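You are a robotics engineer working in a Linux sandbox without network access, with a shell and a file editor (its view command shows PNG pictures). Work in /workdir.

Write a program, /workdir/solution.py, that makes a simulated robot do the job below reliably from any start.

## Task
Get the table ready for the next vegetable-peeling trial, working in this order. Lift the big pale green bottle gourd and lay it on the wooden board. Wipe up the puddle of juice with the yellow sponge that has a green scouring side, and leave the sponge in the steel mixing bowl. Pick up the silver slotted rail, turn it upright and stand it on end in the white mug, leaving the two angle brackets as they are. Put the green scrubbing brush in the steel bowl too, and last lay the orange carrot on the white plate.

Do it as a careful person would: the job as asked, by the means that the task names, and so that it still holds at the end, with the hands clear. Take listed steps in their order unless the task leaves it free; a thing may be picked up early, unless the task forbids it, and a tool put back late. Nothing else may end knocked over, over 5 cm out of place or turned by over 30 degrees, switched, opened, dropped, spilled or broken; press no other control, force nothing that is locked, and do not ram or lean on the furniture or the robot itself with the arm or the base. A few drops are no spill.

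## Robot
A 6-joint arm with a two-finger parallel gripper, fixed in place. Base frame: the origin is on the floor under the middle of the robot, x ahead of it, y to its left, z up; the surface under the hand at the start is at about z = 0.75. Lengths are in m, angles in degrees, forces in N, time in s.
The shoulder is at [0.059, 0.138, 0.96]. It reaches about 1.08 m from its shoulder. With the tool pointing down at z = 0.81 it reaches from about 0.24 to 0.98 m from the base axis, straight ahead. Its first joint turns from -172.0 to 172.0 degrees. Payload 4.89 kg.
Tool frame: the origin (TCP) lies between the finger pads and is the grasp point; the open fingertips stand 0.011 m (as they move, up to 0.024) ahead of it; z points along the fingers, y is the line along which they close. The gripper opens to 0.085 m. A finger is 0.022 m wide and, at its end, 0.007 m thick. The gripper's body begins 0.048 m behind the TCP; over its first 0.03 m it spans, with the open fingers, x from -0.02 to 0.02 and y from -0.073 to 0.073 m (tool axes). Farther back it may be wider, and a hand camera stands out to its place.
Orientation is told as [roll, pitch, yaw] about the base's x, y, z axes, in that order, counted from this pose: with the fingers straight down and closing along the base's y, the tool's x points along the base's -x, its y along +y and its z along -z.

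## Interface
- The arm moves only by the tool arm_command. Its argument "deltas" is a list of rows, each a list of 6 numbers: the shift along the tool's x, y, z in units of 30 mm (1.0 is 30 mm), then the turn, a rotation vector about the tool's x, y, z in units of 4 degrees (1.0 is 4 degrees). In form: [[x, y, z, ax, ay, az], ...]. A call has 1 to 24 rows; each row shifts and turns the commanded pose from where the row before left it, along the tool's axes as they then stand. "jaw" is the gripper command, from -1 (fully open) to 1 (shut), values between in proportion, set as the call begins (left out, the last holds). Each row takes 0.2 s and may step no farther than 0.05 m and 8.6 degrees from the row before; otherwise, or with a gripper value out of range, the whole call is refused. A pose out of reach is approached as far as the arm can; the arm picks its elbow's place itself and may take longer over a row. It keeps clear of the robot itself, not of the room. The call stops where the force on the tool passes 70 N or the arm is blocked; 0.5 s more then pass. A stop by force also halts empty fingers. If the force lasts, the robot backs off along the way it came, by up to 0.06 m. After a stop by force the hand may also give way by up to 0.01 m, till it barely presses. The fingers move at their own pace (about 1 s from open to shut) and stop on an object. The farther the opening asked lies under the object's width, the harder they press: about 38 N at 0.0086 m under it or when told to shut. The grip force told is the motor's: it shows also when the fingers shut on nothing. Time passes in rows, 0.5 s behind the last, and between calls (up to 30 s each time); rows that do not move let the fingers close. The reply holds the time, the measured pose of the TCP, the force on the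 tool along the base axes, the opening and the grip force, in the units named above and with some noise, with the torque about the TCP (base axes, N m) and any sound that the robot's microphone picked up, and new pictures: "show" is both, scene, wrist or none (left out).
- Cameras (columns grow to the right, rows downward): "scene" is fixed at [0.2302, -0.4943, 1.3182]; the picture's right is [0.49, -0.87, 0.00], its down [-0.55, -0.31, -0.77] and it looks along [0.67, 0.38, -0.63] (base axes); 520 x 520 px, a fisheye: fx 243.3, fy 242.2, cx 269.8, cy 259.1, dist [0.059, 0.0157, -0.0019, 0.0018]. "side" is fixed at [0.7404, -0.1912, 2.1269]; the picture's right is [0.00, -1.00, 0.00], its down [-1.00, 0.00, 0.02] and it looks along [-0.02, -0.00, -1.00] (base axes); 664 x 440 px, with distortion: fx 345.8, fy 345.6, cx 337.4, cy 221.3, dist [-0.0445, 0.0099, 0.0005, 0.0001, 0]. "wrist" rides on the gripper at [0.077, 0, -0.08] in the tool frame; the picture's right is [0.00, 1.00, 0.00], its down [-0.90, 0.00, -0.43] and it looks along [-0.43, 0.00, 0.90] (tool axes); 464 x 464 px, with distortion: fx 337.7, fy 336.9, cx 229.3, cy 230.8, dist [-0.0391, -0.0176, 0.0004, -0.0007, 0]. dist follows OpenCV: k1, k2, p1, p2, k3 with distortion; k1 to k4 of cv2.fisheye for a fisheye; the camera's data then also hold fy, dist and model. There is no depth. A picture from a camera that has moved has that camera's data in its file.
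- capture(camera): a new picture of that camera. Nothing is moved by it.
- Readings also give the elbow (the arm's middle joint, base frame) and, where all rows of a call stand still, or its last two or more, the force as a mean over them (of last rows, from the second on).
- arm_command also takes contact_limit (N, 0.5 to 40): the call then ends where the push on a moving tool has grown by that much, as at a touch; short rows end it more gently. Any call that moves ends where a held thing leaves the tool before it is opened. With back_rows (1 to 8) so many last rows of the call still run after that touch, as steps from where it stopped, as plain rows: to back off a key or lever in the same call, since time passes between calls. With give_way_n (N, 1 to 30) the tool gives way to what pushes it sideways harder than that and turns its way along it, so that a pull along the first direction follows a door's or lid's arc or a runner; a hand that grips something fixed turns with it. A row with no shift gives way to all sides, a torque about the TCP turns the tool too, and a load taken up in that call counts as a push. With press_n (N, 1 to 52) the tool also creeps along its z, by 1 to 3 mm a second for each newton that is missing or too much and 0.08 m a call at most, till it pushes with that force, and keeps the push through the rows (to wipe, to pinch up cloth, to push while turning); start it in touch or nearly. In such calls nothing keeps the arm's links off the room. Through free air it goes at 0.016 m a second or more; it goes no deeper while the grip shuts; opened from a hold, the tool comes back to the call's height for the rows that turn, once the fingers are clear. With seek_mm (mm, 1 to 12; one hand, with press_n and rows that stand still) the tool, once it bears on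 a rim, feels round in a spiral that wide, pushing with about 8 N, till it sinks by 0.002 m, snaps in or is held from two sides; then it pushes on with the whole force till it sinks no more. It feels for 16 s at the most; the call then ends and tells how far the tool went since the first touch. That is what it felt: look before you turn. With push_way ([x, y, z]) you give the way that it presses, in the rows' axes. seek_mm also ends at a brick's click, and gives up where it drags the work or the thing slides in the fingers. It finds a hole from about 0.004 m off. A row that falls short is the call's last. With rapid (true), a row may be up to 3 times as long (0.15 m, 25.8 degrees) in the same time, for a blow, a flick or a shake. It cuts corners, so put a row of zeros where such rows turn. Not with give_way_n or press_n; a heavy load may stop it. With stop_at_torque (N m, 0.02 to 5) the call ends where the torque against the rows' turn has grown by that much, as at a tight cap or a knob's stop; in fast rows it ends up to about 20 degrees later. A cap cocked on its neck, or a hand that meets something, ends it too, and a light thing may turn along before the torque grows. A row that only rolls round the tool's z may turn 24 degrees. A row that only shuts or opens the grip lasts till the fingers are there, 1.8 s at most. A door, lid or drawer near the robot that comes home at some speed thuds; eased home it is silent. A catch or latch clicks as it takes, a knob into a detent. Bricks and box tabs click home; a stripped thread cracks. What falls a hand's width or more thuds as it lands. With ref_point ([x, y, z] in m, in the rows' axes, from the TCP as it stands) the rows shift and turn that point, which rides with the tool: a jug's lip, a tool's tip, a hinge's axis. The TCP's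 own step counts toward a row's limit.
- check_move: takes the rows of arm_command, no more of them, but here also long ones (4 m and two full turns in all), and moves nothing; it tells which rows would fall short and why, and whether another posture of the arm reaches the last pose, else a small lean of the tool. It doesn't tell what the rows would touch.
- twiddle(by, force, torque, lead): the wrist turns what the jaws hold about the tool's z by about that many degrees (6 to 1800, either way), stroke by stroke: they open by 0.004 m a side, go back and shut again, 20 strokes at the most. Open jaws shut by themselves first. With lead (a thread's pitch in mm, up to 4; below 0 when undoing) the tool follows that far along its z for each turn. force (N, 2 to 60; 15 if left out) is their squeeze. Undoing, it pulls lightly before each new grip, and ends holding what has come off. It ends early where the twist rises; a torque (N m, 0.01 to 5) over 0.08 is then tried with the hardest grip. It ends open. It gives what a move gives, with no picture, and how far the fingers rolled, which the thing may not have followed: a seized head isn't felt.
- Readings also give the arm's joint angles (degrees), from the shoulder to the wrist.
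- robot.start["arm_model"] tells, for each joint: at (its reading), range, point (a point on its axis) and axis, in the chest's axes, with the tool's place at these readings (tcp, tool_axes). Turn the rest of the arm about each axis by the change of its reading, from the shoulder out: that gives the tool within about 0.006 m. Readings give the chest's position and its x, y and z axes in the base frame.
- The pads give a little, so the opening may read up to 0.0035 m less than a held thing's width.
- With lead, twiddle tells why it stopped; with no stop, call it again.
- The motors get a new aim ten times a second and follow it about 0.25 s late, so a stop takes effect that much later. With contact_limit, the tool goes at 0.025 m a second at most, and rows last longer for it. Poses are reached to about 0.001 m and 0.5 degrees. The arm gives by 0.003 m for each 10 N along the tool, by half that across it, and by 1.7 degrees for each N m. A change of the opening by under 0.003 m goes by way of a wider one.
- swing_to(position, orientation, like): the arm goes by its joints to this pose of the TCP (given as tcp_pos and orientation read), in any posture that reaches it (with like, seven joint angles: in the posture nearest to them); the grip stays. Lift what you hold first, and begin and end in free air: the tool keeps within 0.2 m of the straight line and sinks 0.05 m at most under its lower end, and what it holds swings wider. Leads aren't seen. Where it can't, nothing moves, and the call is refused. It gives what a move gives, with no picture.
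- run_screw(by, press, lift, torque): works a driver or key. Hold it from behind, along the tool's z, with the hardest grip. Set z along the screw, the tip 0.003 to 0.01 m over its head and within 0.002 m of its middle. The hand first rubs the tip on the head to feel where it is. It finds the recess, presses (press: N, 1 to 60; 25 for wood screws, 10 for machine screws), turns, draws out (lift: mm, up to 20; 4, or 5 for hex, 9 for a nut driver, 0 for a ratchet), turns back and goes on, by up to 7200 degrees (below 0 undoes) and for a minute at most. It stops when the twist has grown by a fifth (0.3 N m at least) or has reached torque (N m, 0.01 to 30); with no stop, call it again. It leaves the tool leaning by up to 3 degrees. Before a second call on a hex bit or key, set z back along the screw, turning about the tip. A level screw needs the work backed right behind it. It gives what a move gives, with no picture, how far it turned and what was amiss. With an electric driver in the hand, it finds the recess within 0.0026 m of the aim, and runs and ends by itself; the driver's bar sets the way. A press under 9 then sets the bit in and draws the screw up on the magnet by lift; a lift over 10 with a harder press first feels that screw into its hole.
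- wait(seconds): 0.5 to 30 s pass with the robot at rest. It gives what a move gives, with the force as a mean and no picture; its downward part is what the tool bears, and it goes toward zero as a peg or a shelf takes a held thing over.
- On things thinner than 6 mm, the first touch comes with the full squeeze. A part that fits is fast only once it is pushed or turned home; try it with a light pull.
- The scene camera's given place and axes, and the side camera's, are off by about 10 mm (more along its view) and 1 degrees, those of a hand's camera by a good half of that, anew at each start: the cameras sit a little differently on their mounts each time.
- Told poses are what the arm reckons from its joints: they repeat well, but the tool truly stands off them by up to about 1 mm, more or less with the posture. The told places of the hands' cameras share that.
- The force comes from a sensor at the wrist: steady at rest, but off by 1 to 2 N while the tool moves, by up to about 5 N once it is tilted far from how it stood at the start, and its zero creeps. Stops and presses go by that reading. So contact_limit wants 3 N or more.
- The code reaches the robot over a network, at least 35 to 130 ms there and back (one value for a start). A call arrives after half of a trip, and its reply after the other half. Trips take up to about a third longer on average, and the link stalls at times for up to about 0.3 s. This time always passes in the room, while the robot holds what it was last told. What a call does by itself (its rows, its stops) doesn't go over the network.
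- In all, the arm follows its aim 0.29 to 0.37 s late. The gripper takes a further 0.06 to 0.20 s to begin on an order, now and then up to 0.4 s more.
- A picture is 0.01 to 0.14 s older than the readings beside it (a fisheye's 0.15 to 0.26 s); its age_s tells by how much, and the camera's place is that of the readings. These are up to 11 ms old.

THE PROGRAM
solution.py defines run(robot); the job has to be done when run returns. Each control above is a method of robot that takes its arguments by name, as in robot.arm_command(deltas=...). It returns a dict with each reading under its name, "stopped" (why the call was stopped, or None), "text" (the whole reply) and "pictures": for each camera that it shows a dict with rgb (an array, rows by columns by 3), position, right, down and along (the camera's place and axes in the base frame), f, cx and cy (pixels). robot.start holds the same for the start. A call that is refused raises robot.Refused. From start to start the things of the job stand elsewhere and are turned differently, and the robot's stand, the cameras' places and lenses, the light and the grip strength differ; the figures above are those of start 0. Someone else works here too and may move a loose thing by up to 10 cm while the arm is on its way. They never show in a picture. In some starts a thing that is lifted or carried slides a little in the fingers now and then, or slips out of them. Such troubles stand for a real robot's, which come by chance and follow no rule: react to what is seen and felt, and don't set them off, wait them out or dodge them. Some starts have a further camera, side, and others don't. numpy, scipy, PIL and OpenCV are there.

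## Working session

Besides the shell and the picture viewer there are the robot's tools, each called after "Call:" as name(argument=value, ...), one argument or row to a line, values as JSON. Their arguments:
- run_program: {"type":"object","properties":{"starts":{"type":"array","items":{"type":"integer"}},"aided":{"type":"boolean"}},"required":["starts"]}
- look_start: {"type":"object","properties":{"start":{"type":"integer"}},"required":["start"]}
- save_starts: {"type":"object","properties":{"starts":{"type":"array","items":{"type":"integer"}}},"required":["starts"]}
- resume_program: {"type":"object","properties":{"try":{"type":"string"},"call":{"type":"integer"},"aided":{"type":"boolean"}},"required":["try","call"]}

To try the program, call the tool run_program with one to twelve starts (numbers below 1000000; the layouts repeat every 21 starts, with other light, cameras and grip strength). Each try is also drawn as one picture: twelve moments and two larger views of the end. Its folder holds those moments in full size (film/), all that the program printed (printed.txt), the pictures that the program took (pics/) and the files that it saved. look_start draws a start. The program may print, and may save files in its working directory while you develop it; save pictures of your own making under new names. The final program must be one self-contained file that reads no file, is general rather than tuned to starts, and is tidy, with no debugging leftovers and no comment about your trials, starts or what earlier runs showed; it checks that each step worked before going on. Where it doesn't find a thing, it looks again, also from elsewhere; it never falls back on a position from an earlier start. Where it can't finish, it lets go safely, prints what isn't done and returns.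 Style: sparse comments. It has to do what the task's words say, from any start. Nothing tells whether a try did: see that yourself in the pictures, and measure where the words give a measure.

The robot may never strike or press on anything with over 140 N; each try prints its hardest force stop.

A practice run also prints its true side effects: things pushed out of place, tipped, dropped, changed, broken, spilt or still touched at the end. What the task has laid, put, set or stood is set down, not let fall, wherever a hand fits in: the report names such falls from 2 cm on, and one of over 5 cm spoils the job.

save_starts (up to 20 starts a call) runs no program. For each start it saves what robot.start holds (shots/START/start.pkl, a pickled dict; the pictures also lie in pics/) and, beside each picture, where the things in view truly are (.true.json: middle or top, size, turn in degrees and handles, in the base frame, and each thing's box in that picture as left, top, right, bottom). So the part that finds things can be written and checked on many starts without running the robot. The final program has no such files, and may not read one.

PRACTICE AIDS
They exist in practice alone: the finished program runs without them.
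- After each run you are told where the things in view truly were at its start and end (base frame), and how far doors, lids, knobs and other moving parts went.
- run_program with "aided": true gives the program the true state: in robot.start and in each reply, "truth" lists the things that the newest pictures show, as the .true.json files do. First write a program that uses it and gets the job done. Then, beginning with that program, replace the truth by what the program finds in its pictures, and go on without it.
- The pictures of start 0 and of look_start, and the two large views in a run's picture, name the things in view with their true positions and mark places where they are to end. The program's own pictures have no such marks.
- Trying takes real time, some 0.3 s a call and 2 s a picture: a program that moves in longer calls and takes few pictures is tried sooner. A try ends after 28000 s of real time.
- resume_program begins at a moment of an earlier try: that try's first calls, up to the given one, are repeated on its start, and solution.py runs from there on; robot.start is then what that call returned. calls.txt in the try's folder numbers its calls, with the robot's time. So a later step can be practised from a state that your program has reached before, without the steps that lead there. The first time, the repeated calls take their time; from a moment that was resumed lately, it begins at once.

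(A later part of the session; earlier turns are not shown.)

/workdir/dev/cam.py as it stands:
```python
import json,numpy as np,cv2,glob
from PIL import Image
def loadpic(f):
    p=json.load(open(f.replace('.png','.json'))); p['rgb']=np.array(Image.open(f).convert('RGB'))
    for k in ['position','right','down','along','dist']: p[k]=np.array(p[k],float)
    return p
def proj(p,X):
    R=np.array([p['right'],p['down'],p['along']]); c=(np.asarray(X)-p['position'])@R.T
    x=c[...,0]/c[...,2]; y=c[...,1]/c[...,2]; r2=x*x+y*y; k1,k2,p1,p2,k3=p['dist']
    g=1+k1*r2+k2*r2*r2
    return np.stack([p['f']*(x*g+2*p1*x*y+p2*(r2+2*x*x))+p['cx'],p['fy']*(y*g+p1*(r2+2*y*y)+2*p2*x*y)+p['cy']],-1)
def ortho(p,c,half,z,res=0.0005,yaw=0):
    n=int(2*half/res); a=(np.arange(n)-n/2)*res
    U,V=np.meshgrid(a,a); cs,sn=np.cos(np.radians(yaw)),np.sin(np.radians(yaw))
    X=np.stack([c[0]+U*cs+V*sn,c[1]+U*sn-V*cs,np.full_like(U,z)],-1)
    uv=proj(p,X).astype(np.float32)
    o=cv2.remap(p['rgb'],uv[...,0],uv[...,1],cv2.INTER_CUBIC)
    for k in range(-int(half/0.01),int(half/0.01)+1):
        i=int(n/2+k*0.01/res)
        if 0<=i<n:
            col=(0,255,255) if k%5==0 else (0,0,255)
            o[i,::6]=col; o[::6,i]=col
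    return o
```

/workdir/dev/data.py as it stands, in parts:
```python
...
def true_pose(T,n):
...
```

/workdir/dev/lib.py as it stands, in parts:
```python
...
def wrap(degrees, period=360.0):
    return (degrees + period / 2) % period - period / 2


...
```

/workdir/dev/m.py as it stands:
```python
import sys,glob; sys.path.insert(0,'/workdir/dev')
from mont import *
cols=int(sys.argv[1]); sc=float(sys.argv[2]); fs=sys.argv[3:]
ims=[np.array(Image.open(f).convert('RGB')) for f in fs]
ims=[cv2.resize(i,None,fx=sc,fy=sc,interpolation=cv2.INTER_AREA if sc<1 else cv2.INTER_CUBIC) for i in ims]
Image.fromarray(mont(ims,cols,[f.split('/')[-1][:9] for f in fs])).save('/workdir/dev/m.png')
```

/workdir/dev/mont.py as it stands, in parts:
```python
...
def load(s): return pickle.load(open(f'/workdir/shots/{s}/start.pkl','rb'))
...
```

```bash
cd /workdir; cat runs/006_start0/solution.py | tail -150; cat dev/aid.py dev/data.py dev/build.sh; cat runs/007_start2/printed.txt | tail -30
```

```text
    lift = np.arctan2(x, z) - np.arctan2(FOREARM * np.sin(elbow), UPPER_ARM + FOREARM * cosine)
    pitch = lift + elbow + np.arctan2(link[2], link @ out)
    spin = np.arctan2(link @ axes[:, 1], -link @ axes[:, 0])
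    q = np.array([pan, np.degrees(lift), np.degrees(elbow), np.degrees(pitch), bend, np.degrees(spin)])
    return q if np.all((q > JOINT_LOW) & (q < JOINT_HIGH)) else None


def arm_frames(q):
    """Tool place and axes for joint angles, with the wrist's three joint centres."""
    lift, elbow, pitch, bend, spin = np.radians(q[1:])
    out, side = heading(q[0]), heading(q[0] + 90)
    first = SHOULDER + UPPER_ARM * (np.sin(lift) * out + np.cos(lift) * UP)
    first = first + FOREARM * (np.sin(lift + elbow) * out + np.cos(lift + elbow) * UP)
    link = np.cos(lift + elbow - pitch) * out - np.sin(lift + elbow - pitch) * UP
    second = first + WRIST_SIDE * side
    third = second + WRIST_AHEAD * link
    z = np.cos(bend) * side + np.sin(bend) * np.cross(side, link)
    x = -np.cos(spin) * link - np.sin(spin) * np.cross(z, link)
    return third + HAND * z, np.column_stack([x, np.cross(z, x), z]), (first, second, third)


def straight_path(p0, axes0, p1, axes1):
    swing = Rotation.from_matrix(axes0.T @ axes1).as_rotvec()
    return lambda s: (p0 + s * (p1 - p0), axes0 @ Rotation.from_rotvec(s * swing).as_matrix())


def joint_path(q0, q1):
    return lambda s: arm_frames(q0 + s * (q1 - q0))[:2]


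# ---------------------------------------------------------------- moving

class Arm:
    def __init__(self, robot):
        self.robot = robot
        self.read(robot.start)

    def read(self, reply):
        self.reply = reply
        self.p = np.array(reply["tcp_pos"], float)
        self.axes = Rotation.from_euler("xyz", reply["orientation"], degrees=True).as_matrix() @ TOOL_DOWN
        self.q = np.delete(np.array(reply["joint angles"], float), 2)
        self.force = np.array(reply["contact_force"], float)
        self.moment = np.array(reply["moment"], float)
        self.width = reply["width"]
        return reply["stopped"]

    def send(self, rows, **options):
        rows = [[float(v) for v in row] for row in rows]
        return self.read(self.robot.arm_command(deltas=rows, **options))

    def rows_through(self, poses):
        rows, (p, axes) = [], poses[0]
        for p_next, axes_next in poses[1:]:
            swing = Rotation.from_matrix(axes.T @ axes_next).as_rotvec(degrees=True)
            rows.append([*(axes.T @ (p_next - p) / 0.03), *(swing / 4)])
            p, axes = p_next, axes_next
        return rows

    def follow(self, path, speed=0.22, **options):
        """Runs a path of tool poses with gentle starts and stops; returns why it stopped early, if it did."""
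        marks = np.linspace(0, 1, 25)
        poses = [path(s) for s in marks]
        cost = [max(np.linalg.norm(b[0] - a[0]), angle_between(a[1], b[1]) * 0.006) + 1e-7
                for a, b in zip(poses, poses[1:])]
        done = np.concatenate([[0], np.cumsum(cost)])
        steps = done[-1] / (0.2 * speed)
        calls = int(np.ceil(steps / 21))
        count = int(np.ceil(steps / calls))
        pace = np.array([0.3, 0.7] + [1.0] * (count - 2) + [0.7, 0.3] if count > 1 else [1.0])
        for call in range(calls):
            share = (call + np.concatenate([[0], np.cumsum(pace)]) / pace.sum()) / calls
            poses = [path(s) for s in np.interp(share * done[-1], done, marks)]
            stopped = self.send(self.rows_through(poses), **options)
            if stopped:
                return stopped
        return None

    def move(self, p, axes=None, speed=0.15, **options):
        axes = self.axes if axes is None else axes
        return self.follow(straight_path(self.p, self.axes, np.asarray(p, float), axes), speed, **options)

    def swing(self, p, axes, speed=0.22):
        q = joints_for(p, axes)
        if q is None:
            raise Trouble("a pose is out of reach")
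        stopped = self.follow(joint_path(self.q, q), speed)
        return stopped or self.settle(p, axes)

    def settle(self, p, axes, within=0.003):
        if np.linalg.norm(p - self.p) > within or angle_between(axes, self.axes) > within * 400:
            return self.move(p, axes)
        return None

    def jaw(self, width):
        self.send([[0] * 6], jaw=float(np.clip(1 - 2 * width / OPEN, -1, 1)))

    def rest(self, seconds=0.5):
        self.read(self.robot.wait(seconds=seconds))

def show(A,label=''):
    r=A.reply
    print(label,'t',r['time_s'],'p',r['tcp_pos'],'o',r['orientation'],'F',r['contact_force'],'M',r['moment'],'w',r['width'],'g',r['grasp_force'],r['stopped'] or '', r.get('sound',''))
def truth(robot,name=None,cam='side'):
    T={t['name']:t for t in robot.capture(camera=cam)['truth']}
    return T if name is None else T.get(name)
def run(robot):
    A=Arm(robot)
    T={t['name']:t for t in robot.start['truth']}
    snap=lambda: robot.capture(camera='wrist')
    k=np.array(T['sponge']['corners']); yaw=wrap(bearing(max([k[1]-k[0],k[2]-k[1]],key=np.linalg.norm)),180)
    rail=np.array(T['slotted rail']['centre']); pud=at_height(rail+[-0.095,0.28,0],.75)
    g=at_height(T['sponge']['centre'],0.778); R=tool_axes(yaw)
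    A.swing(g+UP*0.1,R); snap(); A.move(g,R,0.05); A.jaw(0); show(A,'sponge'); A.move(g+UP*0.12); show(A); snap()
    R=tool_axes(90)
    A.swing(pud+UP*0.2+[0,-0.04,0],R); snap()
    s=at_height(pud+[0.008,-0.09,0],0.79); A.move(s,R)
    A.move(s-UP*0.03,contact_limit=4); show(A,'touch')
    for f,d in [(5,0.05),(5,0.045)]:
        n=5; A.send([[0]*6]*2+[[*(A.axes.T@[0,d/n,0]/0.03),0,0,0]]*n,press_n=f); show(A,'wipe'); print(A.reply['text'][:120].replace('\n',' | '))
        p=A.p.copy(); A.move(p+UP*0.15); snap(); A.move(p+UP*0.005,R); A.move(p-UP*0.01,contact_limit=4)
    p=A.p.copy()
    for i in range(2):
        n=8; A.send([[*(A.axes.T@[0,-0.08/n,0]/0.03),0,0,0]]*n+[[*(A.axes.T@[0,0.08/n,0]/0.03),0,0,0]]*n,press_n=5); show(A,'wipe')
        A.move(p+UP*0.15); snap(); A.move(p+UP*0.005,R); A.move(p-UP*0.01,contact_limit=4)
    A.move(p+UP*0.18)
    b=at_height(T['steel mixing bowl']['centre'],0.75); az=bearing(b-SHOULDER)
    R=tool_axes(az+140,15,az)
    A.swing(b+UP*0.04-R[:,2]*0.17,R); snap(); show(A,'bowl'); A.move(b+UP*0.07-R[:,2]*0.02,R); snap()
    A.move(A.p-UP*0.07,contact_limit=4); show(A,'down'); print(truth(robot,'sponge','scene'))
    A.jaw(0.085); show(A); A.move(A.p-A.axes[:,2]*0.17); print(truth(robot,'sponge','wrist'))
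    # rail
    R=tool_axes(0,20); g=rail+[-0.075+0.0125,0,0.019]
    A.swing(g+UP*0.2,R); A.jaw(0.045); A.move(g+UP*0.06,R); snap(); A.move(g,R,0.03); show(A,'rail'); A.jaw(0); show(A); snap()
    grip=(A.axes.T@(rail-A.p),A.axes.T)
    A.move(g+UP*0.06,R,0.04); show(A); A.move(g+UP*0.25,R); snap()
    m=at_height(T['mug']['centre'],0.76)-heading(T['mug']['yaw'])*0.019
    az=bearing(m-SHOULDER)+80
    W=turn(UP,az+180)@turn([0,1,0],90); R=W@grip[1].T; p=m+UP*0.075-R@grip[0]
    print(joints_for(p,R),R.round(2))
    A.swing(p+UP*0.125,R); show(A,'over mug'); snap(); print(truth(robot,'slotted rail','scene'))
    A.move(p+UP*0.02,R,0.08); A.move(p-UP*0.01,R,contact_limit=3); show(A,'in'); print(truth(robot,'slotted rail','wrist'))
    A.jaw(0.05); print(truth(robot,'slotted rail','scene')); A.move(A.p-A.axes[:,2]*0.08); print(truth(robot,'slotted rail','wrist'))
    A.move(A.p+UP*0.12)
    t=T['vegetable brush']; R=tool_axes(wrap(t['yaw'],180)); g=np.array(t['handles'][0])+UP*0.006
    A.swing(g+UP*0.2,R); A.jaw(0.06); A.move(g+UP*0.06,R); snap(); A.move(g,R,0.05); A.jaw(0); show(A,'brush'); A.move(g+UP*0.2); show(A); snap()
    az=bearing(b-SHOULDER); R=tool_axes(az+140,15,az)
    A.swing(b+UP*0.08-R[:,2]*0.17,R); snap(); A.move(b+UP*0.12-R[:,2]*0.02,R)
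    A.move(A.p-UP*0.07,contact_limit=4); show(A,'down'); print(truth(robot,'vegetable brush','scene'))
    A.jaw(0.05); A.move(A.p-A.axes[:,2]*0.17); print(truth(robot,'vegetable brush','wrist'))

def show(A,label=''):
    r=A.reply
    print(label,'t',r['time_s'],'p',r['tcp_pos'],'o',r['orientation'],'F',r['contact_force'],'M',r['moment'],'w',r['width'],'g',r['grasp_force'],r['stopped'] or '', r.get('sound',''))
def truth(robot,name=None,cam='side'):
    T={t['name']:t for t in robot.capture(camera=cam)['truth']}
    return T if name is None else T.get(name)
import json,glob,numpy as np
from cam import loadpic
from mont import mont
from PIL import Image
from lib import *
def views(run,mount=None):
    d=f'/workdir/runs/{run}'; log=json.load(open(d+'/log.json'))
    fs=sorted(glob.glob(d+'/pics/*_wrist.png'))[1:]
    mount=mount or Mount()
    V=[]
    for f,l in zip(fs,log):
        v=View(loadpic(f),mount,np.array(l['p']),np.array(l['axes']),l.get('width',0.085)); v.truth={t['name']:t for t in l['truth']}; v.file=f; V.append(v)
    return mount,V
def save(ims,cols,labels=None,sc=1):
    ims=[np.clip(i,0,255).astype(np.uint8) for i in ims]
    if sc!=1: ims=[cv2.resize(i,None,fx=sc,fy=sc,interpolation=cv2.INTER_AREA if sc<1 else cv2.INTER_CUBIC) for i in ims]
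    Image.fromarray(mont(ims,cols,labels)).save('/workdir/dev/m.png')
def true_pose(T,n):
    N={'gourd':'bottle gourd','board':'board','sponge':'sponge','brush':'vegetable brush','carrot':'carrot','plate':'dinner plate','bowl':'steel mixing bowl','mug':'mug','rail in brackets':'slotted rail','rail':'slotted rail'}
    t=T.get(N[n])
    if t is None: return None
    c=np.array(t.get('centre',t.get('top'))); yaw=t.get('yaw',0)
    if n=='sponge':
        k=np.array(t['corners']); d=[k[1]-k[0],k[2]-k[1]]; yaw=bearing(max(d,key=np.linalg.norm))
    if n=='mug': c=c-heading(yaw)*0.019
    if n.startswith('rail'): yaw+=90
    return c,yaw
def draw(v,things):
    im=v.rgb.copy()*np.where(v.free,1,0.6)[...,None]+(~v.free)[...,None]*[0,0,60]
    for t in things:
        for u in v.pixels(t.world(silhouette(v,t)[0])).round().astype(int):
            if 0<=u[0]<im.shape[1] and 0<=u[1]<im.shape[0]: im[u[1],u[0]]=[255,0,255]
    return im
CAM=np.column_stack([[0,1,0],[-0.9035,0,-0.4286],[-0.4286,0,0.9035]])
def anyview(f,m,w=0.085):
    p=loadpic(f); A=np.column_stack([p['right'],p['down'],p['along']]); tool=A@CAM.T
    return View(p,m,p['position']-tool@LENS,tool,w)
def dots(im,v,P,col=(0,255,255)):
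    for u in v.pixels(P).round().astype(int).reshape(-1,2):
        if 0<=u[0]<im.shape[1] and 0<=u[1]<im.shape[0]: im[u[1],u[0]]=col
    return im
cd /workdir; cat src/[a-z]_*.py > dev/lib.py
sponge t 6.7 p [0.7261, -0.0171, 0.7761] o [-0.1, 0.0, -11.0] F [-0.2, 0.0, 1.5] M [-0.02, -0.02, 0.0] w 0.0611 g 2.1  
sponge t 8.7 p [0.7261, -0.0173, 0.7765] o [-0.1, 0.0, -11.0] F [-0.3, -0.3, 2.3] M [0.02, -0.04, 0.01] w 0.0564 g 4.2  
sponge t 10.4 p [0.7262, -0.0173, 0.7768] o [-0.1, -0.1, -11.0] F [-0.3, -0.3, 3.2] M [0.02, -0.04, 0.01] w 0.0515 g 5.6  
sponge t 12.0 p [0.7265, -0.0175, 0.777] o [-0.1, -0.2, -11.0] F [-0.7, -0.4, 4.3] M [0.05, -0.05, -0.01] w 0.0463 g 7.1  
 t 14.4 p [0.7256, -0.0175, 0.8947] o [0.0, 0.0, -11.0] F [-0.4, -0.4, -0.6] M [0.06, -0.04, -0.01] w 0.0468 g 6.1  
{'name': 'sponge', 'centre': [0.726, -0.017, 0.88], 'corners': [[0.774, 0.005, 0.867], [0.688, 0.022, 0.867], [0.677, -0.039, 0.867], [0.763, -0.056, 0.867]], 'top_z': 0.897}
touch t 23.4 p [0.6121, 0.0596, 0.7796] o [0.0, 0.0, 104.3] F [-0.6, 0.4, 1.1] M [-0.06, -0.06, -0.01] w 0.0473 g 6.3 stopped in row 1: the force on the tool changed by as much as was asked; the commanded pose now lies on the row's line, as far along as the tool got 
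wipe t 25.6 p [0.5986, 0.111, 0.7785] o [0.0, 0.1, 104.3] F [0.3, -2.3, 2.5] M [0.0, -0.05, -0.01] w 0.0473 g 7.3  
back t 27.5 p [0.6114, 0.0605, 0.7776] o [0.1, -0.2, 104.3] F [-1.3, 2.3, 3.5] M [-0.02, -0.08, 0.0] w 0.0473 g 7.2  
{'name': 'sponge', 'centre': [0.605, 0.23, 0.895], 'corners': [[0.646, 0.196, 0.883], [0.624, 0.28, 0.882], [0.564, 0.265, 0.883], [0.586, 0.18, 0.882]], 'top_z': 0.912}
touch t 36.1 p [0.6703, 0.0738, 0.7796] o [0.0, 0.1, 104.3] F [-0.4, 0.0, 1.3] M [0.0, -0.03, 0.0] w 0.0473 g 6.7 stopped in row 1: the force on the tool changed by as much as was asked; the commanded pose now lies on the row's line, as far along as the tool got 
wipe t 39.5 p [0.6456, 0.171, 0.7788] o [-0.2, 0.1, 104.2] F [-0.9, -2.6, 3.0] M [0.11, -0.12, 0.0] w 0.0468 g 6.5  
back t 42.6 p [0.6697, 0.0755, 0.7773] o [-0.1, -0.1, 104.3] F [-0.7, 2.4, 3.3] M [0.02, -0.02, 0.0] w 0.0473 g 6.9  
{'name': 'sponge', 'centre': [0.606, 0.229, 0.896], 'corners': [[0.646, 0.195, 0.883], [0.625, 0.279, 0.883], [0.565, 0.264, 0.884], [0.587, 0.179, 0.883]], 'top_z': 0.913}
touch t 51.1 p [0.6404, 0.0669, 0.78] o [0.0, 0.0, 103.8] F [-0.4, -0.1, 0.5] M [0.02, -0.04, 0.0] w 0.0473 g 6.2 stopped in row 1: the force on the tool changed by as much as was asked; the commanded pose now lies on the row's line, as far along as the tool got 
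wipe t 53.4 p [0.6294, 0.118, 0.7764] o [-0.2, 0.3, 103.8] F [0.4, -2.9, 4.8] M [-0.06, -0.04, 0.0] w 0.0473 g 7.3  
back t 55.3 p [0.6409, 0.0682, 0.7756] o [-0.2, -0.1, 103.8] F [-1.4, 3.8, 5.6] M [0.01, -0.07, 0.01] w 0.0473 g 7.2  
{'name': 'sponge', 'centre': [0.605, 0.229, 0.895], 'corners': [[0.645, 0.195, 0.882], [0.623, 0.28, 0.883], [0.564, 0.264, 0.883], [0.586, 0.179, 0.882]], 'top_z': 0.912}
```

```bash
cd /workdir; python3 - <<'E'
import json,glob
for s in range(21):
    seen={}
    for f in sorted(glob.glob(f'shots/{s}/pics/*.true.json')):
        d=json.load(open(f))
        if s==0 and 'scene' in f: print(json.dumps(d)[:3000])
        for t in (d if isinstance(d,list) else d.get('things',d)):
            seen[t['name']]=t
    if s==0: print(list(seen))
E
```

```text
{"time_s": 0.0, "things": [{"name": "bottle gourd", "centre": [0.818, 0.052, 0.794], "size": [0.28, 0.104, 0.098], "yaw": -29.0, "tilt": 4, "foot_top_z": [0.735, 0.853], "box": [186, 224, 253, 260]}, {"name": "board", "top": [0.45, 0.2, 0.772], "size": [0.313, 0.216], "yaw": -90.0}, {"name": "sponge", "centre": [0.571, -0.133, 0.766], "corners": [[0.624, -0.142, 0.753], [0.6, -0.088, 0.753], [0.518, -0.124, 0.779], [0.542, -0.178, 0.753]], "top_z": 0.782, "box": [206, 291, 236, 324]}, {"name": "steel mixing bowl", "centre": [0.876, -0.531, 0.8], "size": [0.22, 0.217, 0.1], "yaw": -97.0, "tilt": 0, "foot_top_z": [0.75, 0.85], "box": [349, 247, 418, 304]}, {"name": "slotted rail", "centre": [0.719, -0.228, 0.76], "size": [0.02, 0.15, 0.02], "yaw": -90.0, "tilt": 0, "foot_top_z": [0.75, 0.77], "box": [259, 271, 287, 307]}, {"name": "mug", "centre": [0.668, -0.5, 0.797], "size": [0.116, 0.078, 0.095], "yaw": -16.0, "tilt": 0, "foot_top_z": [0.75, 0.845], "handles": [[0.72, -0.514, 0.805]], "box":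 [334, 304, 372, 351]}, {"name": "vegetable brush", "centre": [0.454, -0.14, 0.782], "size": [0.124, 0.052, 0.064], "yaw": 102.0, "tilt": 0, "foot_top_z": [0.75, 0.814], "handles": [[0.455, -0.147, 0.805]], "box": [176, 319, 220, 350]}, {"name": "carrot", "centre": [0.833, 0.513, 0.766], "size": [0.167, 0.033, 0.032], "yaw": -143.0, "tilt": 0, "foot_top_z": [0.75, 0.782], "box": [147, 214, 159, 231]}, {"name": "dinner plate", "centre": [0.4, -0.525, 0.762], "size": [0.23, 0.226, 0.025], "yaw": 136.0, "tilt": 0, "foot_top_z": [0.75, 0.775], "box": [271, 371, 389, 484]}, {"name": "wooden board", "centre": [0.45, 0.2, 0.761], "size": [0.34, 0.24, 0.022], "yaw": -90.0, "tilt": 0, "foot_top_z": [0.75, 0.772], "box": [77, 256, 184, 344]}]}
['bottle gourd', 'board', 'sponge', 'steel mixing bowl', 'slotted rail', 'mug', 'vegetable brush', 'carrot', 'dinner plate', 'wooden board']
```

View /workdir/start0/pics/000_scene.png

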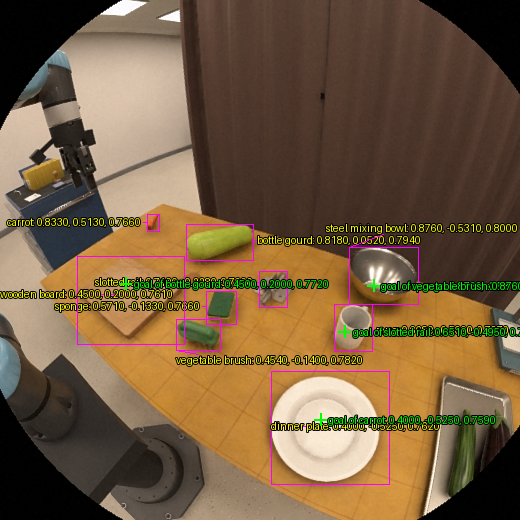

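```bash
cd /workdir; cat > dev/lay.py <<'E'
import json,glob,pickle,numpy as np
from data import true_pose
from lib import *
L={}
for s in range(21):
    seen={}
    for ss in (s,s+21):
      for f in sorted(glob.glob(f'/workdir/shots/{ss}/pics/*.true.json')):
        for t in json.load(open(f))['things']: seen.setdefault(t['name'],t)
    if s<12:
        for l in json.load(open(f'/workdir/runs/004_start{s}/log.json')):
            for t in l['truth']: seen.setdefault(t['name'],t)
    row={}
    for n in ['gourd','board','sponge','brush','carrot','plate','bowl','mug','rail']:
        r=true_pose(seen,n)
        if r: row[n]=(r[0],r[1]+(180 if n=='carrot' else 0))
    L[s]=row
    print(s,' '.join(f"{n[:3]}({c[0]:.2f},{c[1]:.2f},{wrap(y):.0f})" for n,(c,y) in row.items()))
pickle.dump(L,open('/workdir/dev/L.pkl','wb'))
E
cd dev; sh build.sh; python3 lay.py; python3 - <<'E'
import pickle
for s in range(0,40,3):
    d=pickle.load(open(f'/workdir/shots/{s}/start.pkl','rb'))
    print(s,d['tcp_pos'],d['orientation'],d['chest position'],d['joint angles'],list(d['pictures']))
print(d.keys())
E
nproc
```

```text
0 gou(0.82,0.05,-29) boa(0.45,0.20,-90) spo(0.57,-0.13,-156) bru(0.45,-0.14,102) car(0.83,0.51,37) pla(0.40,-0.53,136) bow(0.88,-0.53,-97) mug(0.65,-0.49,-16) rai(0.72,-0.23,0)
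1 gou(0.82,0.00,-29) boa(0.45,0.15,-90) spo(0.62,-0.19,90) bru(0.50,-0.20,-76) car(0.76,0.39,114) pla(0.41,-0.40,-90) bow(0.85,-0.62,91) mug(0.62,-0.53,-130) rai(0.72,-0.28,0)
2 gou(0.82,0.15,-29) boa(0.45,0.30,104) spo(0.73,-0.02,169) bru(0.43,-0.06,-74) car(0.80,0.55,-39) pla(0.38,-0.35,-169) bow(0.88,-0.46,-20) mug(0.62,-0.29,130) rai(0.72,-0.13,0)
3 gou(0.87,0.00,-29) boa(0.48,0.16,-26) spo(0.63,-0.20,115) bru(0.34,-0.18,-134) car(0.84,0.24,-141) pla(0.42,-0.45,131) bow(0.91,-0.61,-149) mug(0.69,-0.63,-118) rai(0.77,-0.28,0)
4 gou(0.82,0.05,-29) boa(0.43,0.20,139) spo(0.59,-0.14,-127) bru(0.45,-0.11,-28) car(0.74,0.42,11) pla(0.37,-0.34,-105) bow(0.90,-0.45,-150) mug(0.51,-0.57,51) rai(0.72,-0.23,0)
5 gou(0.82,0.15,-29) boa(0.45,0.30,-90) spo(0.59,-0.04,108) bru(0.28,-0.12,-57) car(0.73,0.68,70) pla(0.39,-0.38,81) bow(0.86,-0.31,-90) mug(0.72,-0.48,-97) rai(0.72,-0.13,0)
6 gou(0.82,0.15,-29) boa(0.45,0.30,-90) spo(0.52,-0.05,-172) bru(0.32,0.03,-131) car(0.82,0.40,106) pla(0.42,-0.44,120) bow(0.83,-0.34,6) mug(0.52,-0.20,121) rai(0.72,-0.13,0)
7 gou(0.92,0.20,-29) boa(0.55,0.35,-90) spo(0.63,0.03,168) bru(0.39,0.07,-94) car(0.96,0.38,-13) pla(0.49,-0.17,-69) bow(0.85,-0.31,-171) mug(0.62,-0.44,-130) rai(0.82,-0.08,0)
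8 gou(0.82,0.00,-29) boa(0.45,0.16,-118) spo(0.59,-0.28,98) bru(0.47,-0.11,150) car(0.81,0.39,73) pla(0.38,-0.52,51) bow(0.88,-0.55,-55) mug(0.62,-0.43,-71) rai(0.72,-0.28,0)
9 gou(0.87,0.15,-29) boa(0.48,0.31,163) spo(0.71,-0.02,-174) bru(0.53,0.04,-125) car(0.81,0.40,-88) pla(0.43,-0.21,-153) bow(0.94,-0.41,107) mug(0.71,-0.46,152) rai(0.77,-0.13,0)
10 gou(0.82,0.05,-29) boa(0.45,0.20,-90) spo(0.58,-0.12,102) bru(0.34,-0.24,-2) car(0.93,0.46,165) pla(0.41,-0.48,108) bow(0.89,-0.49,133) mug(0.65,-0.51,139) rai(0.72,-0.23,0)
11 gou(0.92,0.05,-29) boa(0.55,0.20,-90) spo(0.61,-0.24,168) bru(0.57,-0.07,-87) car(0.90,0.54,-24) pla(0.48,-0.49,-101) bow(0.97,-0.47,36) mug(0.72,-0.39,121) rai(0.82,-0.23,0)
12 gou(0.82,0.10,-29) boa(0.45,0.25,-90) spo(0.68,-0.07,-177) bru(0.46,-0.08,-153) car(0.74,0.53,-88) pla(0.47,-0.34,-7) bow(0.84,-0.45,1) mug(0.65,-0.35,-90) rai(0.72,-0.18,0)
13 gou(0.92,0.15,-29) boa(0.55,0.30,-90) spo(0.64,-0.01,-107) bru(0.39,0.06,0) car(0.90,0.49,144) pla(0.48,-0.26,110) bow(1.00,-0.40,122) mug(0.74,-0.44,110) rai(0.82,-0.13,0)
14 gou(0.97,0.10,-29) boa(0.60,0.25,-90) spo(0.71,-0.02,-163) bru(0.44,-0.10,-34) car(0.81,0.62,-121) pla(0.56,-0.36,-32) bow(1.02,-0.43,168) mug(0.82,-0.38,81) rai(0.87,-0.18,0)
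15 gou(0.77,0.05,-29) boa(0.40,0.20,-90) spo(0.54,-0.18,-101) bru(0.42,-0.07,122) car(0.71,0.26,48) pla(0.40,-0.55,158) bow(0.79,-0.58,-89) mug(0.62,-0.42,-84) rai(0.67,-0.23,0)
16 gou(0.82,0.10,-29) boa(0.45,0.25,-90) spo(0.55,-0.12,91) bru(0.32,0.01,153) car(0.94,0.46,-179) pla(0.36,-0.26,-106) bow(0.90,-0.42,176) mug(0.68,-0.53,-136) rai(0.72,-0.18,0)
17 gou(0.92,0.10,-29) boa(0.55,0.25,-90) spo(0.70,-0.02,-117) bru(0.38,-0.01,73) car(0.73,0.57,-25) pla(0.47,-0.43,-66) bow(0.99,-0.43,94) mug(0.73,-0.37,40) rai(0.82,-0.18,0)
18 gou(0.92,0.05,-29) boa(0.56,0.19,-85) spo(0.65,-0.11,-149) bru(0.48,-0.09,152) car(0.94,0.35,98) pla(0.47,-0.41,-20) bow(0.94,-0.48,-78) mug(0.75,-0.57,162) rai(0.82,-0.23,0)
19 gou(0.87,0.10,-29) boa(0.50,0.25,-90) spo(0.60,-0.17,156) bru(0.40,-0.11,47) car(0.77,0.51,-106) pla(0.44,-0.41,11) bow(0.91,-0.48,132) mug(0.65,-0.43,34) rai(0.77,-0.18,0)
20 gou(0.82,0.15,-29) boa(0.45,0.30,-90) spo(0.53,-0.07,-100) bru(0.35,0.02,-32) car(0.93,0.48,-153) pla(0.35,-0.42,171) bow(0.90,-0.33,-170) mug(0.59,-0.36,47) rai(0.72,-0.13,0)
0 [0.4425, 0.1368, 1.1608] [-0.1, 0.1, 0.0] [0.0, -0.0001, 0.96] [0.5, -14.6, 0.0, 100.0, 85.3, 90.1, 0.5] ['scene', 'wrist', 'side']
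3 [0.2711, -0.3585, 1.1444] [0.0, 0.0, 0.0] [-0.0, 0.0001, 0.96] [-78.3, -13.3, 0.0, 101.5, 88.1, 90.0, -78.3] ['scene', 'wrist', 'side']
6 [0.5181, 0.2968, 1.078] [0.0, -0.1, 0.1] [-0.0001, -0.0, 0.9601] [18.7, 5.7, 0.0, 93.6, 99.3, 90.0, 18.7] ['scene', 'wrist', 'side']
9 [0.5556, 0.0707, 1.0837] [-0.1, 0.0, 0.0] [0.0, -0.0, 0.9599] [-7.4, -0.7, 0.0, 99.4, 98.7, 90.1, -7.4] ['scene', 'wrist', 'side']
12 [0.5264, 0.1808, 1.087] [0.0, 0.0, 0.0] [-0.0, 0.0, 0.96] [5.6, -0.9, 0.0, 99.0, 98.2, 90.0, 5.6] ['scene', 'wrist', 'side']
15 [0.3783, -0.338, 1.1675] [0.0, 0.0, 0.0] [-0.0001, -0.0, 0.9597] [-63.5, -6.3, 0.0, 92.3, 86.0, 90.0, -63.5] ['scene', 'wrist', 'side']
18 [0.47, 0.2253, 1.0728] [0.0, 0.0, 0.0] [0.0001, 0.0001, 0.9601] [12.2, -5.1, 0.0, 105.1, 100.1, 90.0, 12.2] ['scene', 'wrist', 'side']
21 [0.5244, 0.2265, 1.1092] [0.0, 0.0, 0.0] [-0.0, -0.0001, 0.9599] [11.0, 1.1, 0.0, 93.8, 95.0, 90.0, 10.9] ['scene', 'wrist', 'side']
24 [0.518, 0.1852, 1.1342] [0.1, 0.0, 0.0] [0.0002, -0.0001, 0.96] [6.3, -2.2, 0.0, 93.4, 91.2, 89.9, 6.3] ['scene', 'wrist', 'side']
27 [0.5757, 0.1097, 1.07] [0.0, 0.1, -0.1] [0.0001, 0.0, 0.9598] [-2.7, 3.3, 0.0, 97.3, 100.6, 90.0, -2.6] ['scene', 'wrist', 'side']
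30 [0.5436, -0.1575, 1.1438] [0.1, -0.1, -0.1] [-0.0, 0.0001, 0.96] [-33.4, -0.2, 0.0, 90.1, 90.0, 89.9, -33.3] ['scene', 'wrist', 'side']
33 [0.4822, 0.0295, 1.1591] [0.0, 0.1, 0.0] [0.0001, -0.0, 0.9599] [-14.4, -12.1, 0.0, 98.4, 86.2, 90.0, -14.4] ['scene', 'wrist', 'side']
36 [0.467, 0.2821, 1.1225] [0.1, -0.1, 0.0] [0.0002, -0.0002, 0.96] [19.0, -2.0, 0.0, 95.0, 93.0, 89.9, 18.9] ['scene', 'wrist', 'side']
39 [0.5178, -0.2145, 1.1675] [-0.1, 0.0, 0.0] [-0.0, -0.0, 0.9599] [-40.5, -0.5, 0.0, 87.0, 86.5, 90.0, -40.5] ['scene', 'wrist', 'side']
dict_keys(['stopped', 'text', 'time_s', 'tcp_pos', 'orientation', 'contact_force', 'moment', 'width', 'grasp_force', 'joint angles', 'elbow', 'chest position', 'chest axes', 'pictures', 'arm_model'])
2
```

```bash
cd /workdir; ls runs/006_start0/pics/*.png | tr '\n' ' '; python3 - <<'E'
import pickle
d=pickle.load(open('/workdir/shots/0/start.pkl','rb'))
print(d['arm_model'])
E
cat runs/006_start0/printed.txt | cut -c1-230; python3 dev/m.py 4 0.6 $(ls runs/006_start0/pics/*_wrist.png | tail -16)
```

```text
runs/006_start0/pics/000_scene.png runs/006_start0/pics/000_side.png runs/006_start0/pics/000_wrist.png runs/006_start0/pics/002_wrist.png runs/006_start0/pics/008_wrist.png runs/006_start0/pics/010_wrist.png runs/006_start0/pics/017_wrist.png runs/006_start0/pics/023_wrist.png runs/006_start0/pics/030_wrist.png runs/006_start0/pics/036_wrist.png runs/006_start0/pics/043_wrist.png runs/006_start0/pics/045_wrist.png runs/006_start0/pics/048_scene.png runs/006_start0/pics/051_wrist.png runs/006_start0/pics/056_wrist.png runs/006_start0/pics/060_wrist.png runs/006_start0/pics/064_wrist.png runs/006_start0/pics/067_wrist.png runs/006_start0/pics/068_scene.png runs/006_start0/pics/071_wrist.png runs/006_start0/pics/074_scene.png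 runs/006_start0/pics/076_wrist.png runs/006_start0/pics/082_wrist.png runs/006_start0/pics/087_wrist.png runs/006_start0/pics/092_wrist.png runs/006_start0/pics/096_scene.png runs/006_start0/pics/099_wrist.png {'at': [0.48, -14.58, 0.0, 99.96, 85.33, 90.12, 0.5], 'range': [[-170.0, 170.0], [-95.0, 112.0], [0.0, 0.0], [2.0, 164.0], [-66.0, 273.0], [-170.0, 170.0], [-175.0, 175.0]], 'point': [[0.06, 0.0, 0.0], [0.0588, 0.138, 0.0], [0.0588, 0.138, 0.0], [-0.047, 0.0061, 0.4113], [0.3437, 0.0094, 0.4429], [0.3426, 0.1364, 0.4429], [0.4425, 0.137, 0.3428]], 'axis': [[0.0, 0.0, 1.0], [-0.0084, 1.0, 0.0], [0.0, 0.0, 0.0], [-0.0084, 1.0, 0.0], [0.0084, -1.0, 0.0], [-1.0, -0.0084, 0.0009], [-0.0009, -0.0021, -1.0]], 'slides': [False, False, False, False, False, False, False], 'tcp': [0.4424, 0.1367, 0.2007], 'tool_axes': [[-1.0, 0.0004, 0.0009], [0.0004, 1.0, -0.0021], [-0.0009, -0.0021, -1.0]]}
sponge t 9.8 p [0.5724, -0.133, 0.7829] o [-0.1, -0.4, 23.9] F [-1.2, -0.5, 12.1] M [0.07, 0.0, 0.0] w 0.0179 g 37.3  
 t 12.4 p [0.5701, -0.1324, 0.8931] o [0.1, -0.4, 23.9] F [0.0, 0.0, 0.0] M [-0.03, -0.05, -0.01] w 0.0072 g 23.7  
touch t 19.3 p [0.6333, -0.0376, 0.797] o [-0.3, 0.0, 90.2] F [-1.5, 2.6, 9.6] M [0.04, -0.02, 0.01] w 0.0068 g 23.2 stopped in row 2: the force on the tool changed by as much as was asked; the commanded pose now lies on the row's
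wipe t 21.5 p [0.633, 0.0099, 0.7996] o [-0.4, 0.5, 90.2] F [-0.7, -3.9, 5.7] M [-0.1, -0.09, -0.01] w 0.0068 g 23.1  
time_s: 21.5 | tcp_pos: [0.633, 0.0099, 0.7996] | orientation: [-0.4, 0.5, 90.2] | contact_force: [-0.7, -3.9, 5.7] | moment: [-
wipe t 29.4 p [0.6331, 0.0533, 0.8004] o [0.0, 0.4, 89.6] F [-0.2, -2.8, 4.3] M [-0.11, -0.05, -0.01] w 0.0068 g 23.2  
time_s: 29.4 | tcp_pos: [0.6331, 0.0533, 0.8004] | orientation: [0.0, 0.4, 89.6] | contact_force: [-0.2, -2.8, 4.3] | moment: [-
wipe t 39.3 p [0.6338, 0.0517, 0.8] o [0.1, 0.3, 90.1] F [-0.1, -3.1, 5.0] M [-0.13, -0.05, 0.0] w 0.0068 g 22.7  
wipe t 49.1 p [0.6341, 0.0526, 0.7989] o [-0.4, 0.0, 90.0] F [-0.2, -1.2, 2.3] M [-0.08, -0.09, -0.04] w 0.0065 g 20.7  
bowl t 62.0 p [0.8405, -0.5072, 0.9534] o [-9.4, 11.3, 106.2] F [-1.6, -0.3, 0.4] M [0.06, -0.2, 0.04] w 0.0061 g 19.6  
down t 67.0 p [0.8717, -0.528, 0.8021] o [-10.0, 11.7, 106.1] F [-2.7, -1.1, 2.4] M [0.07, -0.24, 0.02] w 0.0061 g 19.3 stopped in row 4: the force on the tool changed by as much as was asked; the commanded pose now lies on the ro
{'name': 'sponge', 'centre': [0.896, -0.53, 0.774], 'corners': [[0.932, -0.57, 0.772], [0.916, -0.481, 0.781], [0.856, -0.495, 0.759], [0.874, -0.581, 0.77]], 'top_z': 0.797}
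 t 69.1 p [0.8721, -0.5271, 0.802] o [-10.2, 11.7, 106.0] F [-0.7, 0.3, 1.8] M [0.06, -0.32, 0.02] w 0.0847 g 0.0  
{'name': 'sponge', 'centre': [0.89, -0.529, 0.776], 'corners': [[0.934, -0.562, 0.77], [0.903, -0.476, 0.782], [0.846, -0.496, 0.782], [0.878, -0.583, 0.769]], 'top_z': 0.798}
rail t 82.9 p [0.6571, -0.2279, 0.7797] o [-0.1, -19.9, 0.1] F [-1.5, 0.0, 1.0] M [0.0, -0.16, 0.01] w 0.0452 g 0.0  
 t 84.4 p [0.6572, -0.2279, 0.7797] o [0.0, -20.2, -0.3] F [-1.5, -0.3, 0.9] M [0.02, -0.19, -0.01] w 0.0201 g 37.8  
 t 87.3 p [0.6566, -0.2274, 0.8394] o [0.0, -20.0, 0.3] F [-1.0, -0.2, -0.5] M [0.02, -0.09, -0.01] w 0.0201 g 37.9  
[-68.53899725  51.26370082  66.065534    76.3269958   27.22808687
  45.96594397] [[ 0.27  0.64  0.72]
 [ 0.22 -0.77  0.6 ]
 [ 0.94 -0.01 -0.35]]
over mug t 95.3 p [0.6359, -0.5078, 1.0208] o [-0.5, 69.8, -140.2] F [-2.3, 1.3, 1.4] M [-0.28, 0.12, -0.34] w 0.0201 g 37.9  
{'name': 'slotted rail', 'centre': [0.652, -0.495, 0.96], 'size': [0.02, 0.15, 0.02], 'yaw': 130.0, 'tilt': 90, 'foot_top_z': [0.885, 1.035]}
in t 100.3 p [0.6354, -0.5069, 0.8925] o [-0.4, 69.8, -140.5] F [-2.3, 0.9, 3.0] M [-0.28, 0.13, -0.29] w 0.0201 g 37.7 stopped in row 4: the force on the tool changed by as much as was asked; the commanded pose now lies on the ro
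{'name': 'slotted rail', 'centre': [0.651, -0.494, 0.832], 'size': [0.02, 0.15, 0.02], 'yaw': 130.0, 'tilt': 90, 'foot_top_z': [0.757, 0.907]}
{'name': 'slotted rail', 'centre': [0.651, -0.494, 0.832], 'size': [0.02, 0.15, 0.02], 'yaw': 130.0, 'tilt': 90, 'foot_top_z': [0.757, 0.907]}
{'name': 'slotted rail', 'centre': [0.651, -0.494, 0.832], 'size': [0.02, 0.15, 0.02], 'yaw': 130.0, 'tilt': 90, 'foot_top_z': [0.757, 0.907]}
brush t 117.8 p [0.4546, -0.1472, 0.8111] o [0.0, 0.1, -77.9] F [0.0, 0.0, 0.5] M [-0.01, 0.01, 0.01] w 0.0255 g 37.5  
 t 120.3 p [0.4547, -0.1463, 1.011] o [-0.1, 0.2, -77.9] F [0.2, 0.2, -1.5] M [-0.04, 0.01, -0.01] w 0.0255 g 37.8  
down t 133.7 p [0.8712, -0.5284, 0.8504] o [-10.0, 11.3, 106.0] F [-1.4, -1.1, 1.9] M [0.04, -0.18, 0.03] w 0.0255 g 37.7 stopped in row 4: the force on the tool changed by as much as was asked; the commanded pose now lies on the 
{'name': 'vegetable brush', 'centre': [0.88, -0.539, 0.824], 'size': [0.124, 0.052, 0.064], 'yaw': -74.0, 'tilt': 15, 'foot_top_z': [0.777, 0.872], 'handles': [[0.873, -0.53, 0.845]]}
{'name': 'vegetable brush', 'centre': [0.889, -0.541, 0.823], 'size': [0.124, 0.052, 0.064], 'yaw': -73.0, 'tilt': 6, 'foot_top_z': [0.784, 0.862], 'handles': [[0.885, -0.533, 0.845]]}
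```

View /workdir/dev/m.png

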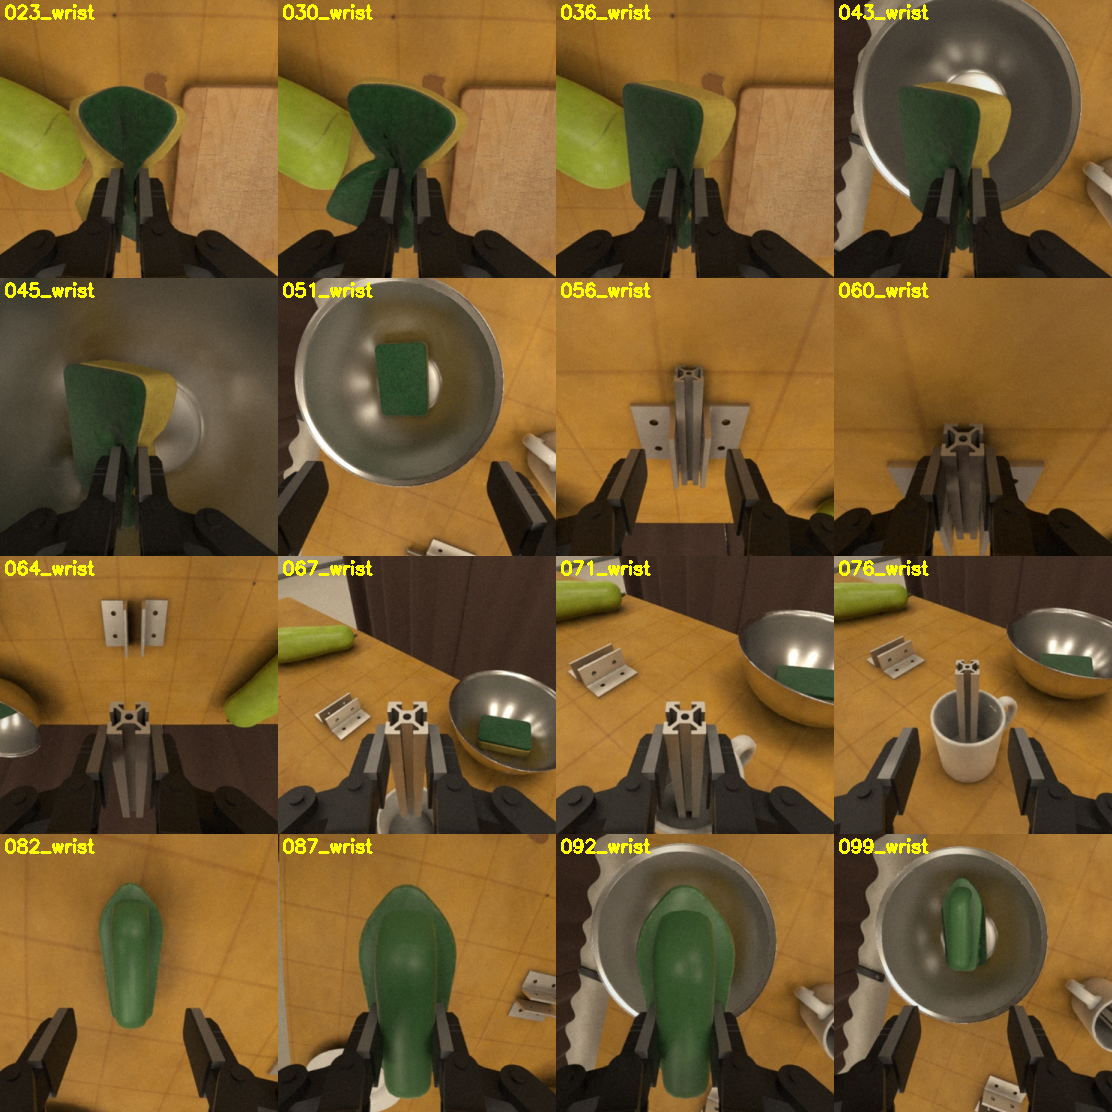

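View /workdir/start0/pics/000_side.png

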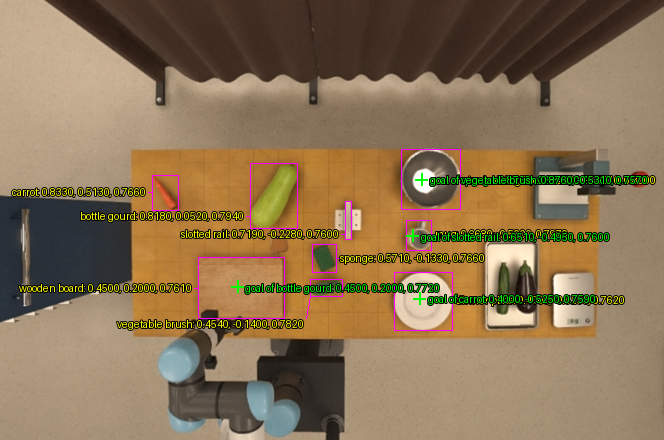

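```bash
cd /workdir
cat dev/t7.py dev/t8.py dev/cam.py | head -90; python3 - <<'E'
import json
l=json.load(open('/workdir/runs/004_start0/log.json'))
for e in l: print(e['p'],[t['name'] for t in e['truth']])
E
tail -40 runs/004_start0/solution.py
```

```text
from data import *
import pickle,time
E=pickle.load(open('E.pkl','rb'))
R={}; t0=time.time()
names=['gourd','board','sponge','brush','carrot','plate','bowl','mug','rail in brackets']
for s in range(12):
    m=Mount(); m.error=E[s]; m.known=True
    m,V=views(f'004_start{s}',m)
    T={}
    for v in V: T.update(v.truth)
    for k,v in enumerate(V):
        for n in names:
            c,yaw=true_pose(T,n)
            for j,f in enumerate(spot(v,n)):
                d=(f.p-c)@turn(UP,yaw); R.setdefault(n,[]).append([s,k,d[0]*1000,d[1]*1000,wrap(f.yaw-yaw,SHAPES[n].period or 1e-9),f.score,f.seen,*f.colour])
print(time.time()-t0)
pickle.dump(R,open('R.pkl','wb'))
import pickle,numpy as np
np.set_printoptions(suppress=True,linewidth=200)
R=pickle.load(open('R.pkl','rb'))
for n,a in R.items():
    a=np.array(a); a=a[a[:,6]>0.6]; near=np.hypot(a[:,2],a[:,3])<20; g=near&(a[:,5]>0.7)
    print(n,'starts',len(set(a[g,0])),'n',g.sum(),'mean',a[g,2:4].mean(0).round(1),'sd',a[g,2:4].std(0).round(1),'yaw',np.percentile(np.abs(a[g,4]),[50,90,100]).round(1),'score',np.percentile(a[near,5],[5,25,50,95]).round(2),'col',a[g,7:].min(0).round(2),a[g,7:].max(0).round(2))
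    b=a[~near]; b=b[np.argsort(-b[:,5])][:3]
    for r in b:
        if r[5]>0.55: print('     false',r.round(2))
import json,numpy as np,cv2,glob
from PIL import Image
def loadpic(f):
    p=json.load(open(f.replace('.png','.json'))); p['rgb']=np.array(Image.open(f).convert('RGB'))
    for k in ['position','right','down','along','dist']: p[k]=np.array(p[k],float)
    return p
def proj(p,X):
    R=np.array([p['right'],p['down'],p['along']]); c=(np.asarray(X)-p['position'])@R.T
    x=c[...,0]/c[...,2]; y=c[...,1]/c[...,2]; r2=x*x+y*y; k1,k2,p1,p2,k3=p['dist']
    g=1+k1*r2+k2*r2*r2
    return np.stack([p['f']*(x*g+2*p1*x*y+p2*(r2+2*x*x))+p['cx'],p['fy']*(y*g+p1*(r2+2*y*y)+2*p2*x*y)+p['cy']],-1)
def ortho(p,c,half,z,res=0.0005,yaw=0):
    n=int(2*half/res); a=(np.arange(n)-n/2)*res
    U,V=np.meshgrid(a,a); cs,sn=np.cos(np.radians(yaw)),np.sin(np.radians(yaw))
    X=np.stack([c[0]+U*cs+V*sn,c[1]+U*sn-V*cs,np.full_like(U,z)],-1)
    uv=proj(p,X).astype(np.float32)
    o=cv2.remap(p['rgb'],uv[...,0],uv[...,1],cv2.INTER_CUBIC)
    for k in range(-int(half/0.01),int(half/0.01)+1):
        i=int(n/2+k*0.01/res)
        if 0<=i<n:
            col=(0,255,255) if k%5==0 else (0,0,255)
            o[i,::6]=col; o[::6,i]=col
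    return o
[0.4485, 0.2823, 1.22] ['bottle gourd', 'board', 'sponge', 'steel mixing bowl', 'slotted rail', 'mug', 'vegetable brush', 'carrot', 'dinner plate']
[0.5382, 0.0501, 1.2207] ['bottle gourd', 'board', 'sponge', 'steel mixing bowl', 'slotted rail', 'mug', 'vegetable brush', 'carrot', 'dinner plate']
[0.498, -0.195, 1.2193] ['bottle gourd', 'board', 'sponge', 'steel mixing bowl', 'slotted rail', 'mug', 'vegetable brush', 'carrot', 'dinner plate']
[0.342, -0.3888, 1.2192] ['bottle gourd', 'board', 'sponge', 'steel mixing bowl', 'slotted rail', 'mug', 'vegetable brush', 'carrot', 'dinner plate']
[0.6049, -0.1352, 1.0111] ['bottle gourd', 'board', 'sponge', 'steel mixing bowl', 'slotted rail', 'mug', 'vegetable brush', 'carrot', 'dinner plate', 'angle bracket', 'angle bracket', 'wooden board']
[0.5688, -0.0503, 0.941] ['bottle gourd', 'board', 'sponge', 'steel mixing bowl', 'slotted rail', 'mug', 'vegetable brush', 'carrot', 'dinner plate', 'angle bracket', 'angle bracket', 'wooden board']
[0.6356, 0.0336, 1.0148] ['bottle gourd', 'board', 'sponge', 'steel mixing bowl', 'slotted rail', 'mug', 'vegetable brush', 'carrot', 'dinner plate', 'wooden board', 'angle bracket', 'angle bracket']
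[0.7352, 0.0983, 1.001] ['bottle gourd', 'board', 'sponge', 'steel mixing bowl', 'slotted rail', 'mug', 'vegetable brush', 'carrot', 'dinner plate', 'wooden board', 'angle bracket', 'angle bracket']
            if stopped:
                return stopped
        return None

    def move(self, p, axes=None, speed=0.15, **options):
        axes = self.axes if axes is None else axes
        return self.follow(straight_path(self.p, self.axes, np.asarray(p, float), axes), speed, **options)

    def swing(self, p, axes, speed=0.22):
        q = joints_for(p, axes)
        if q is None:
            raise Trouble("a pose is out of reach")
        stopped = self.follow(joint_path(self.q, q), speed)
        return stopped or self.settle(p, axes)

    def settle(self, p, axes, within=0.003):
        if np.linalg.norm(p - self.p) > within or angle_between(axes, self.axes) > within * 400:
            return self.move(p, axes)
        return None

    def jaw(self, width):
        self.send([[0] * 6], jaw=float(np.clip(1 - 2 * width / OPEN, -1, 1)))

    def rest(self, seconds=0.5):
        self.read(self.robot.wait(seconds=seconds))
import json
def run(robot):
    A=Arm(robot); log=[]
    def snap():
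        r=robot.capture(camera='wrist'); log.append(dict(p=A.p.tolist(),axes=A.axes.tolist(),truth=r['truth']))
    def look(t,d,R):
        A.swing(np.array(t)-R@GAZE*d-R@LENS,R); snap()
    for az in [36,6,-24,-54]:
        A.swing(SHOULDER*[1,1,0]+0.48*heading(az)+1.22*UP,tool_axes(az,-8)); snap()
    t=[0.62,-0.05,0.75]
    look(t,0.38,tool_axes(80,0)); look(t,0.30,tool_axes(0,0)); look(t,0.38,tool_axes(-100,0))
    T={t['name']:t for t in log[-1]['truth']}
    g=np.array(T['bottle gourd']['centre'])
    look(g,0.33,tool_axes(-29,8))
    json.dump(log,open('log.json','w'))
```

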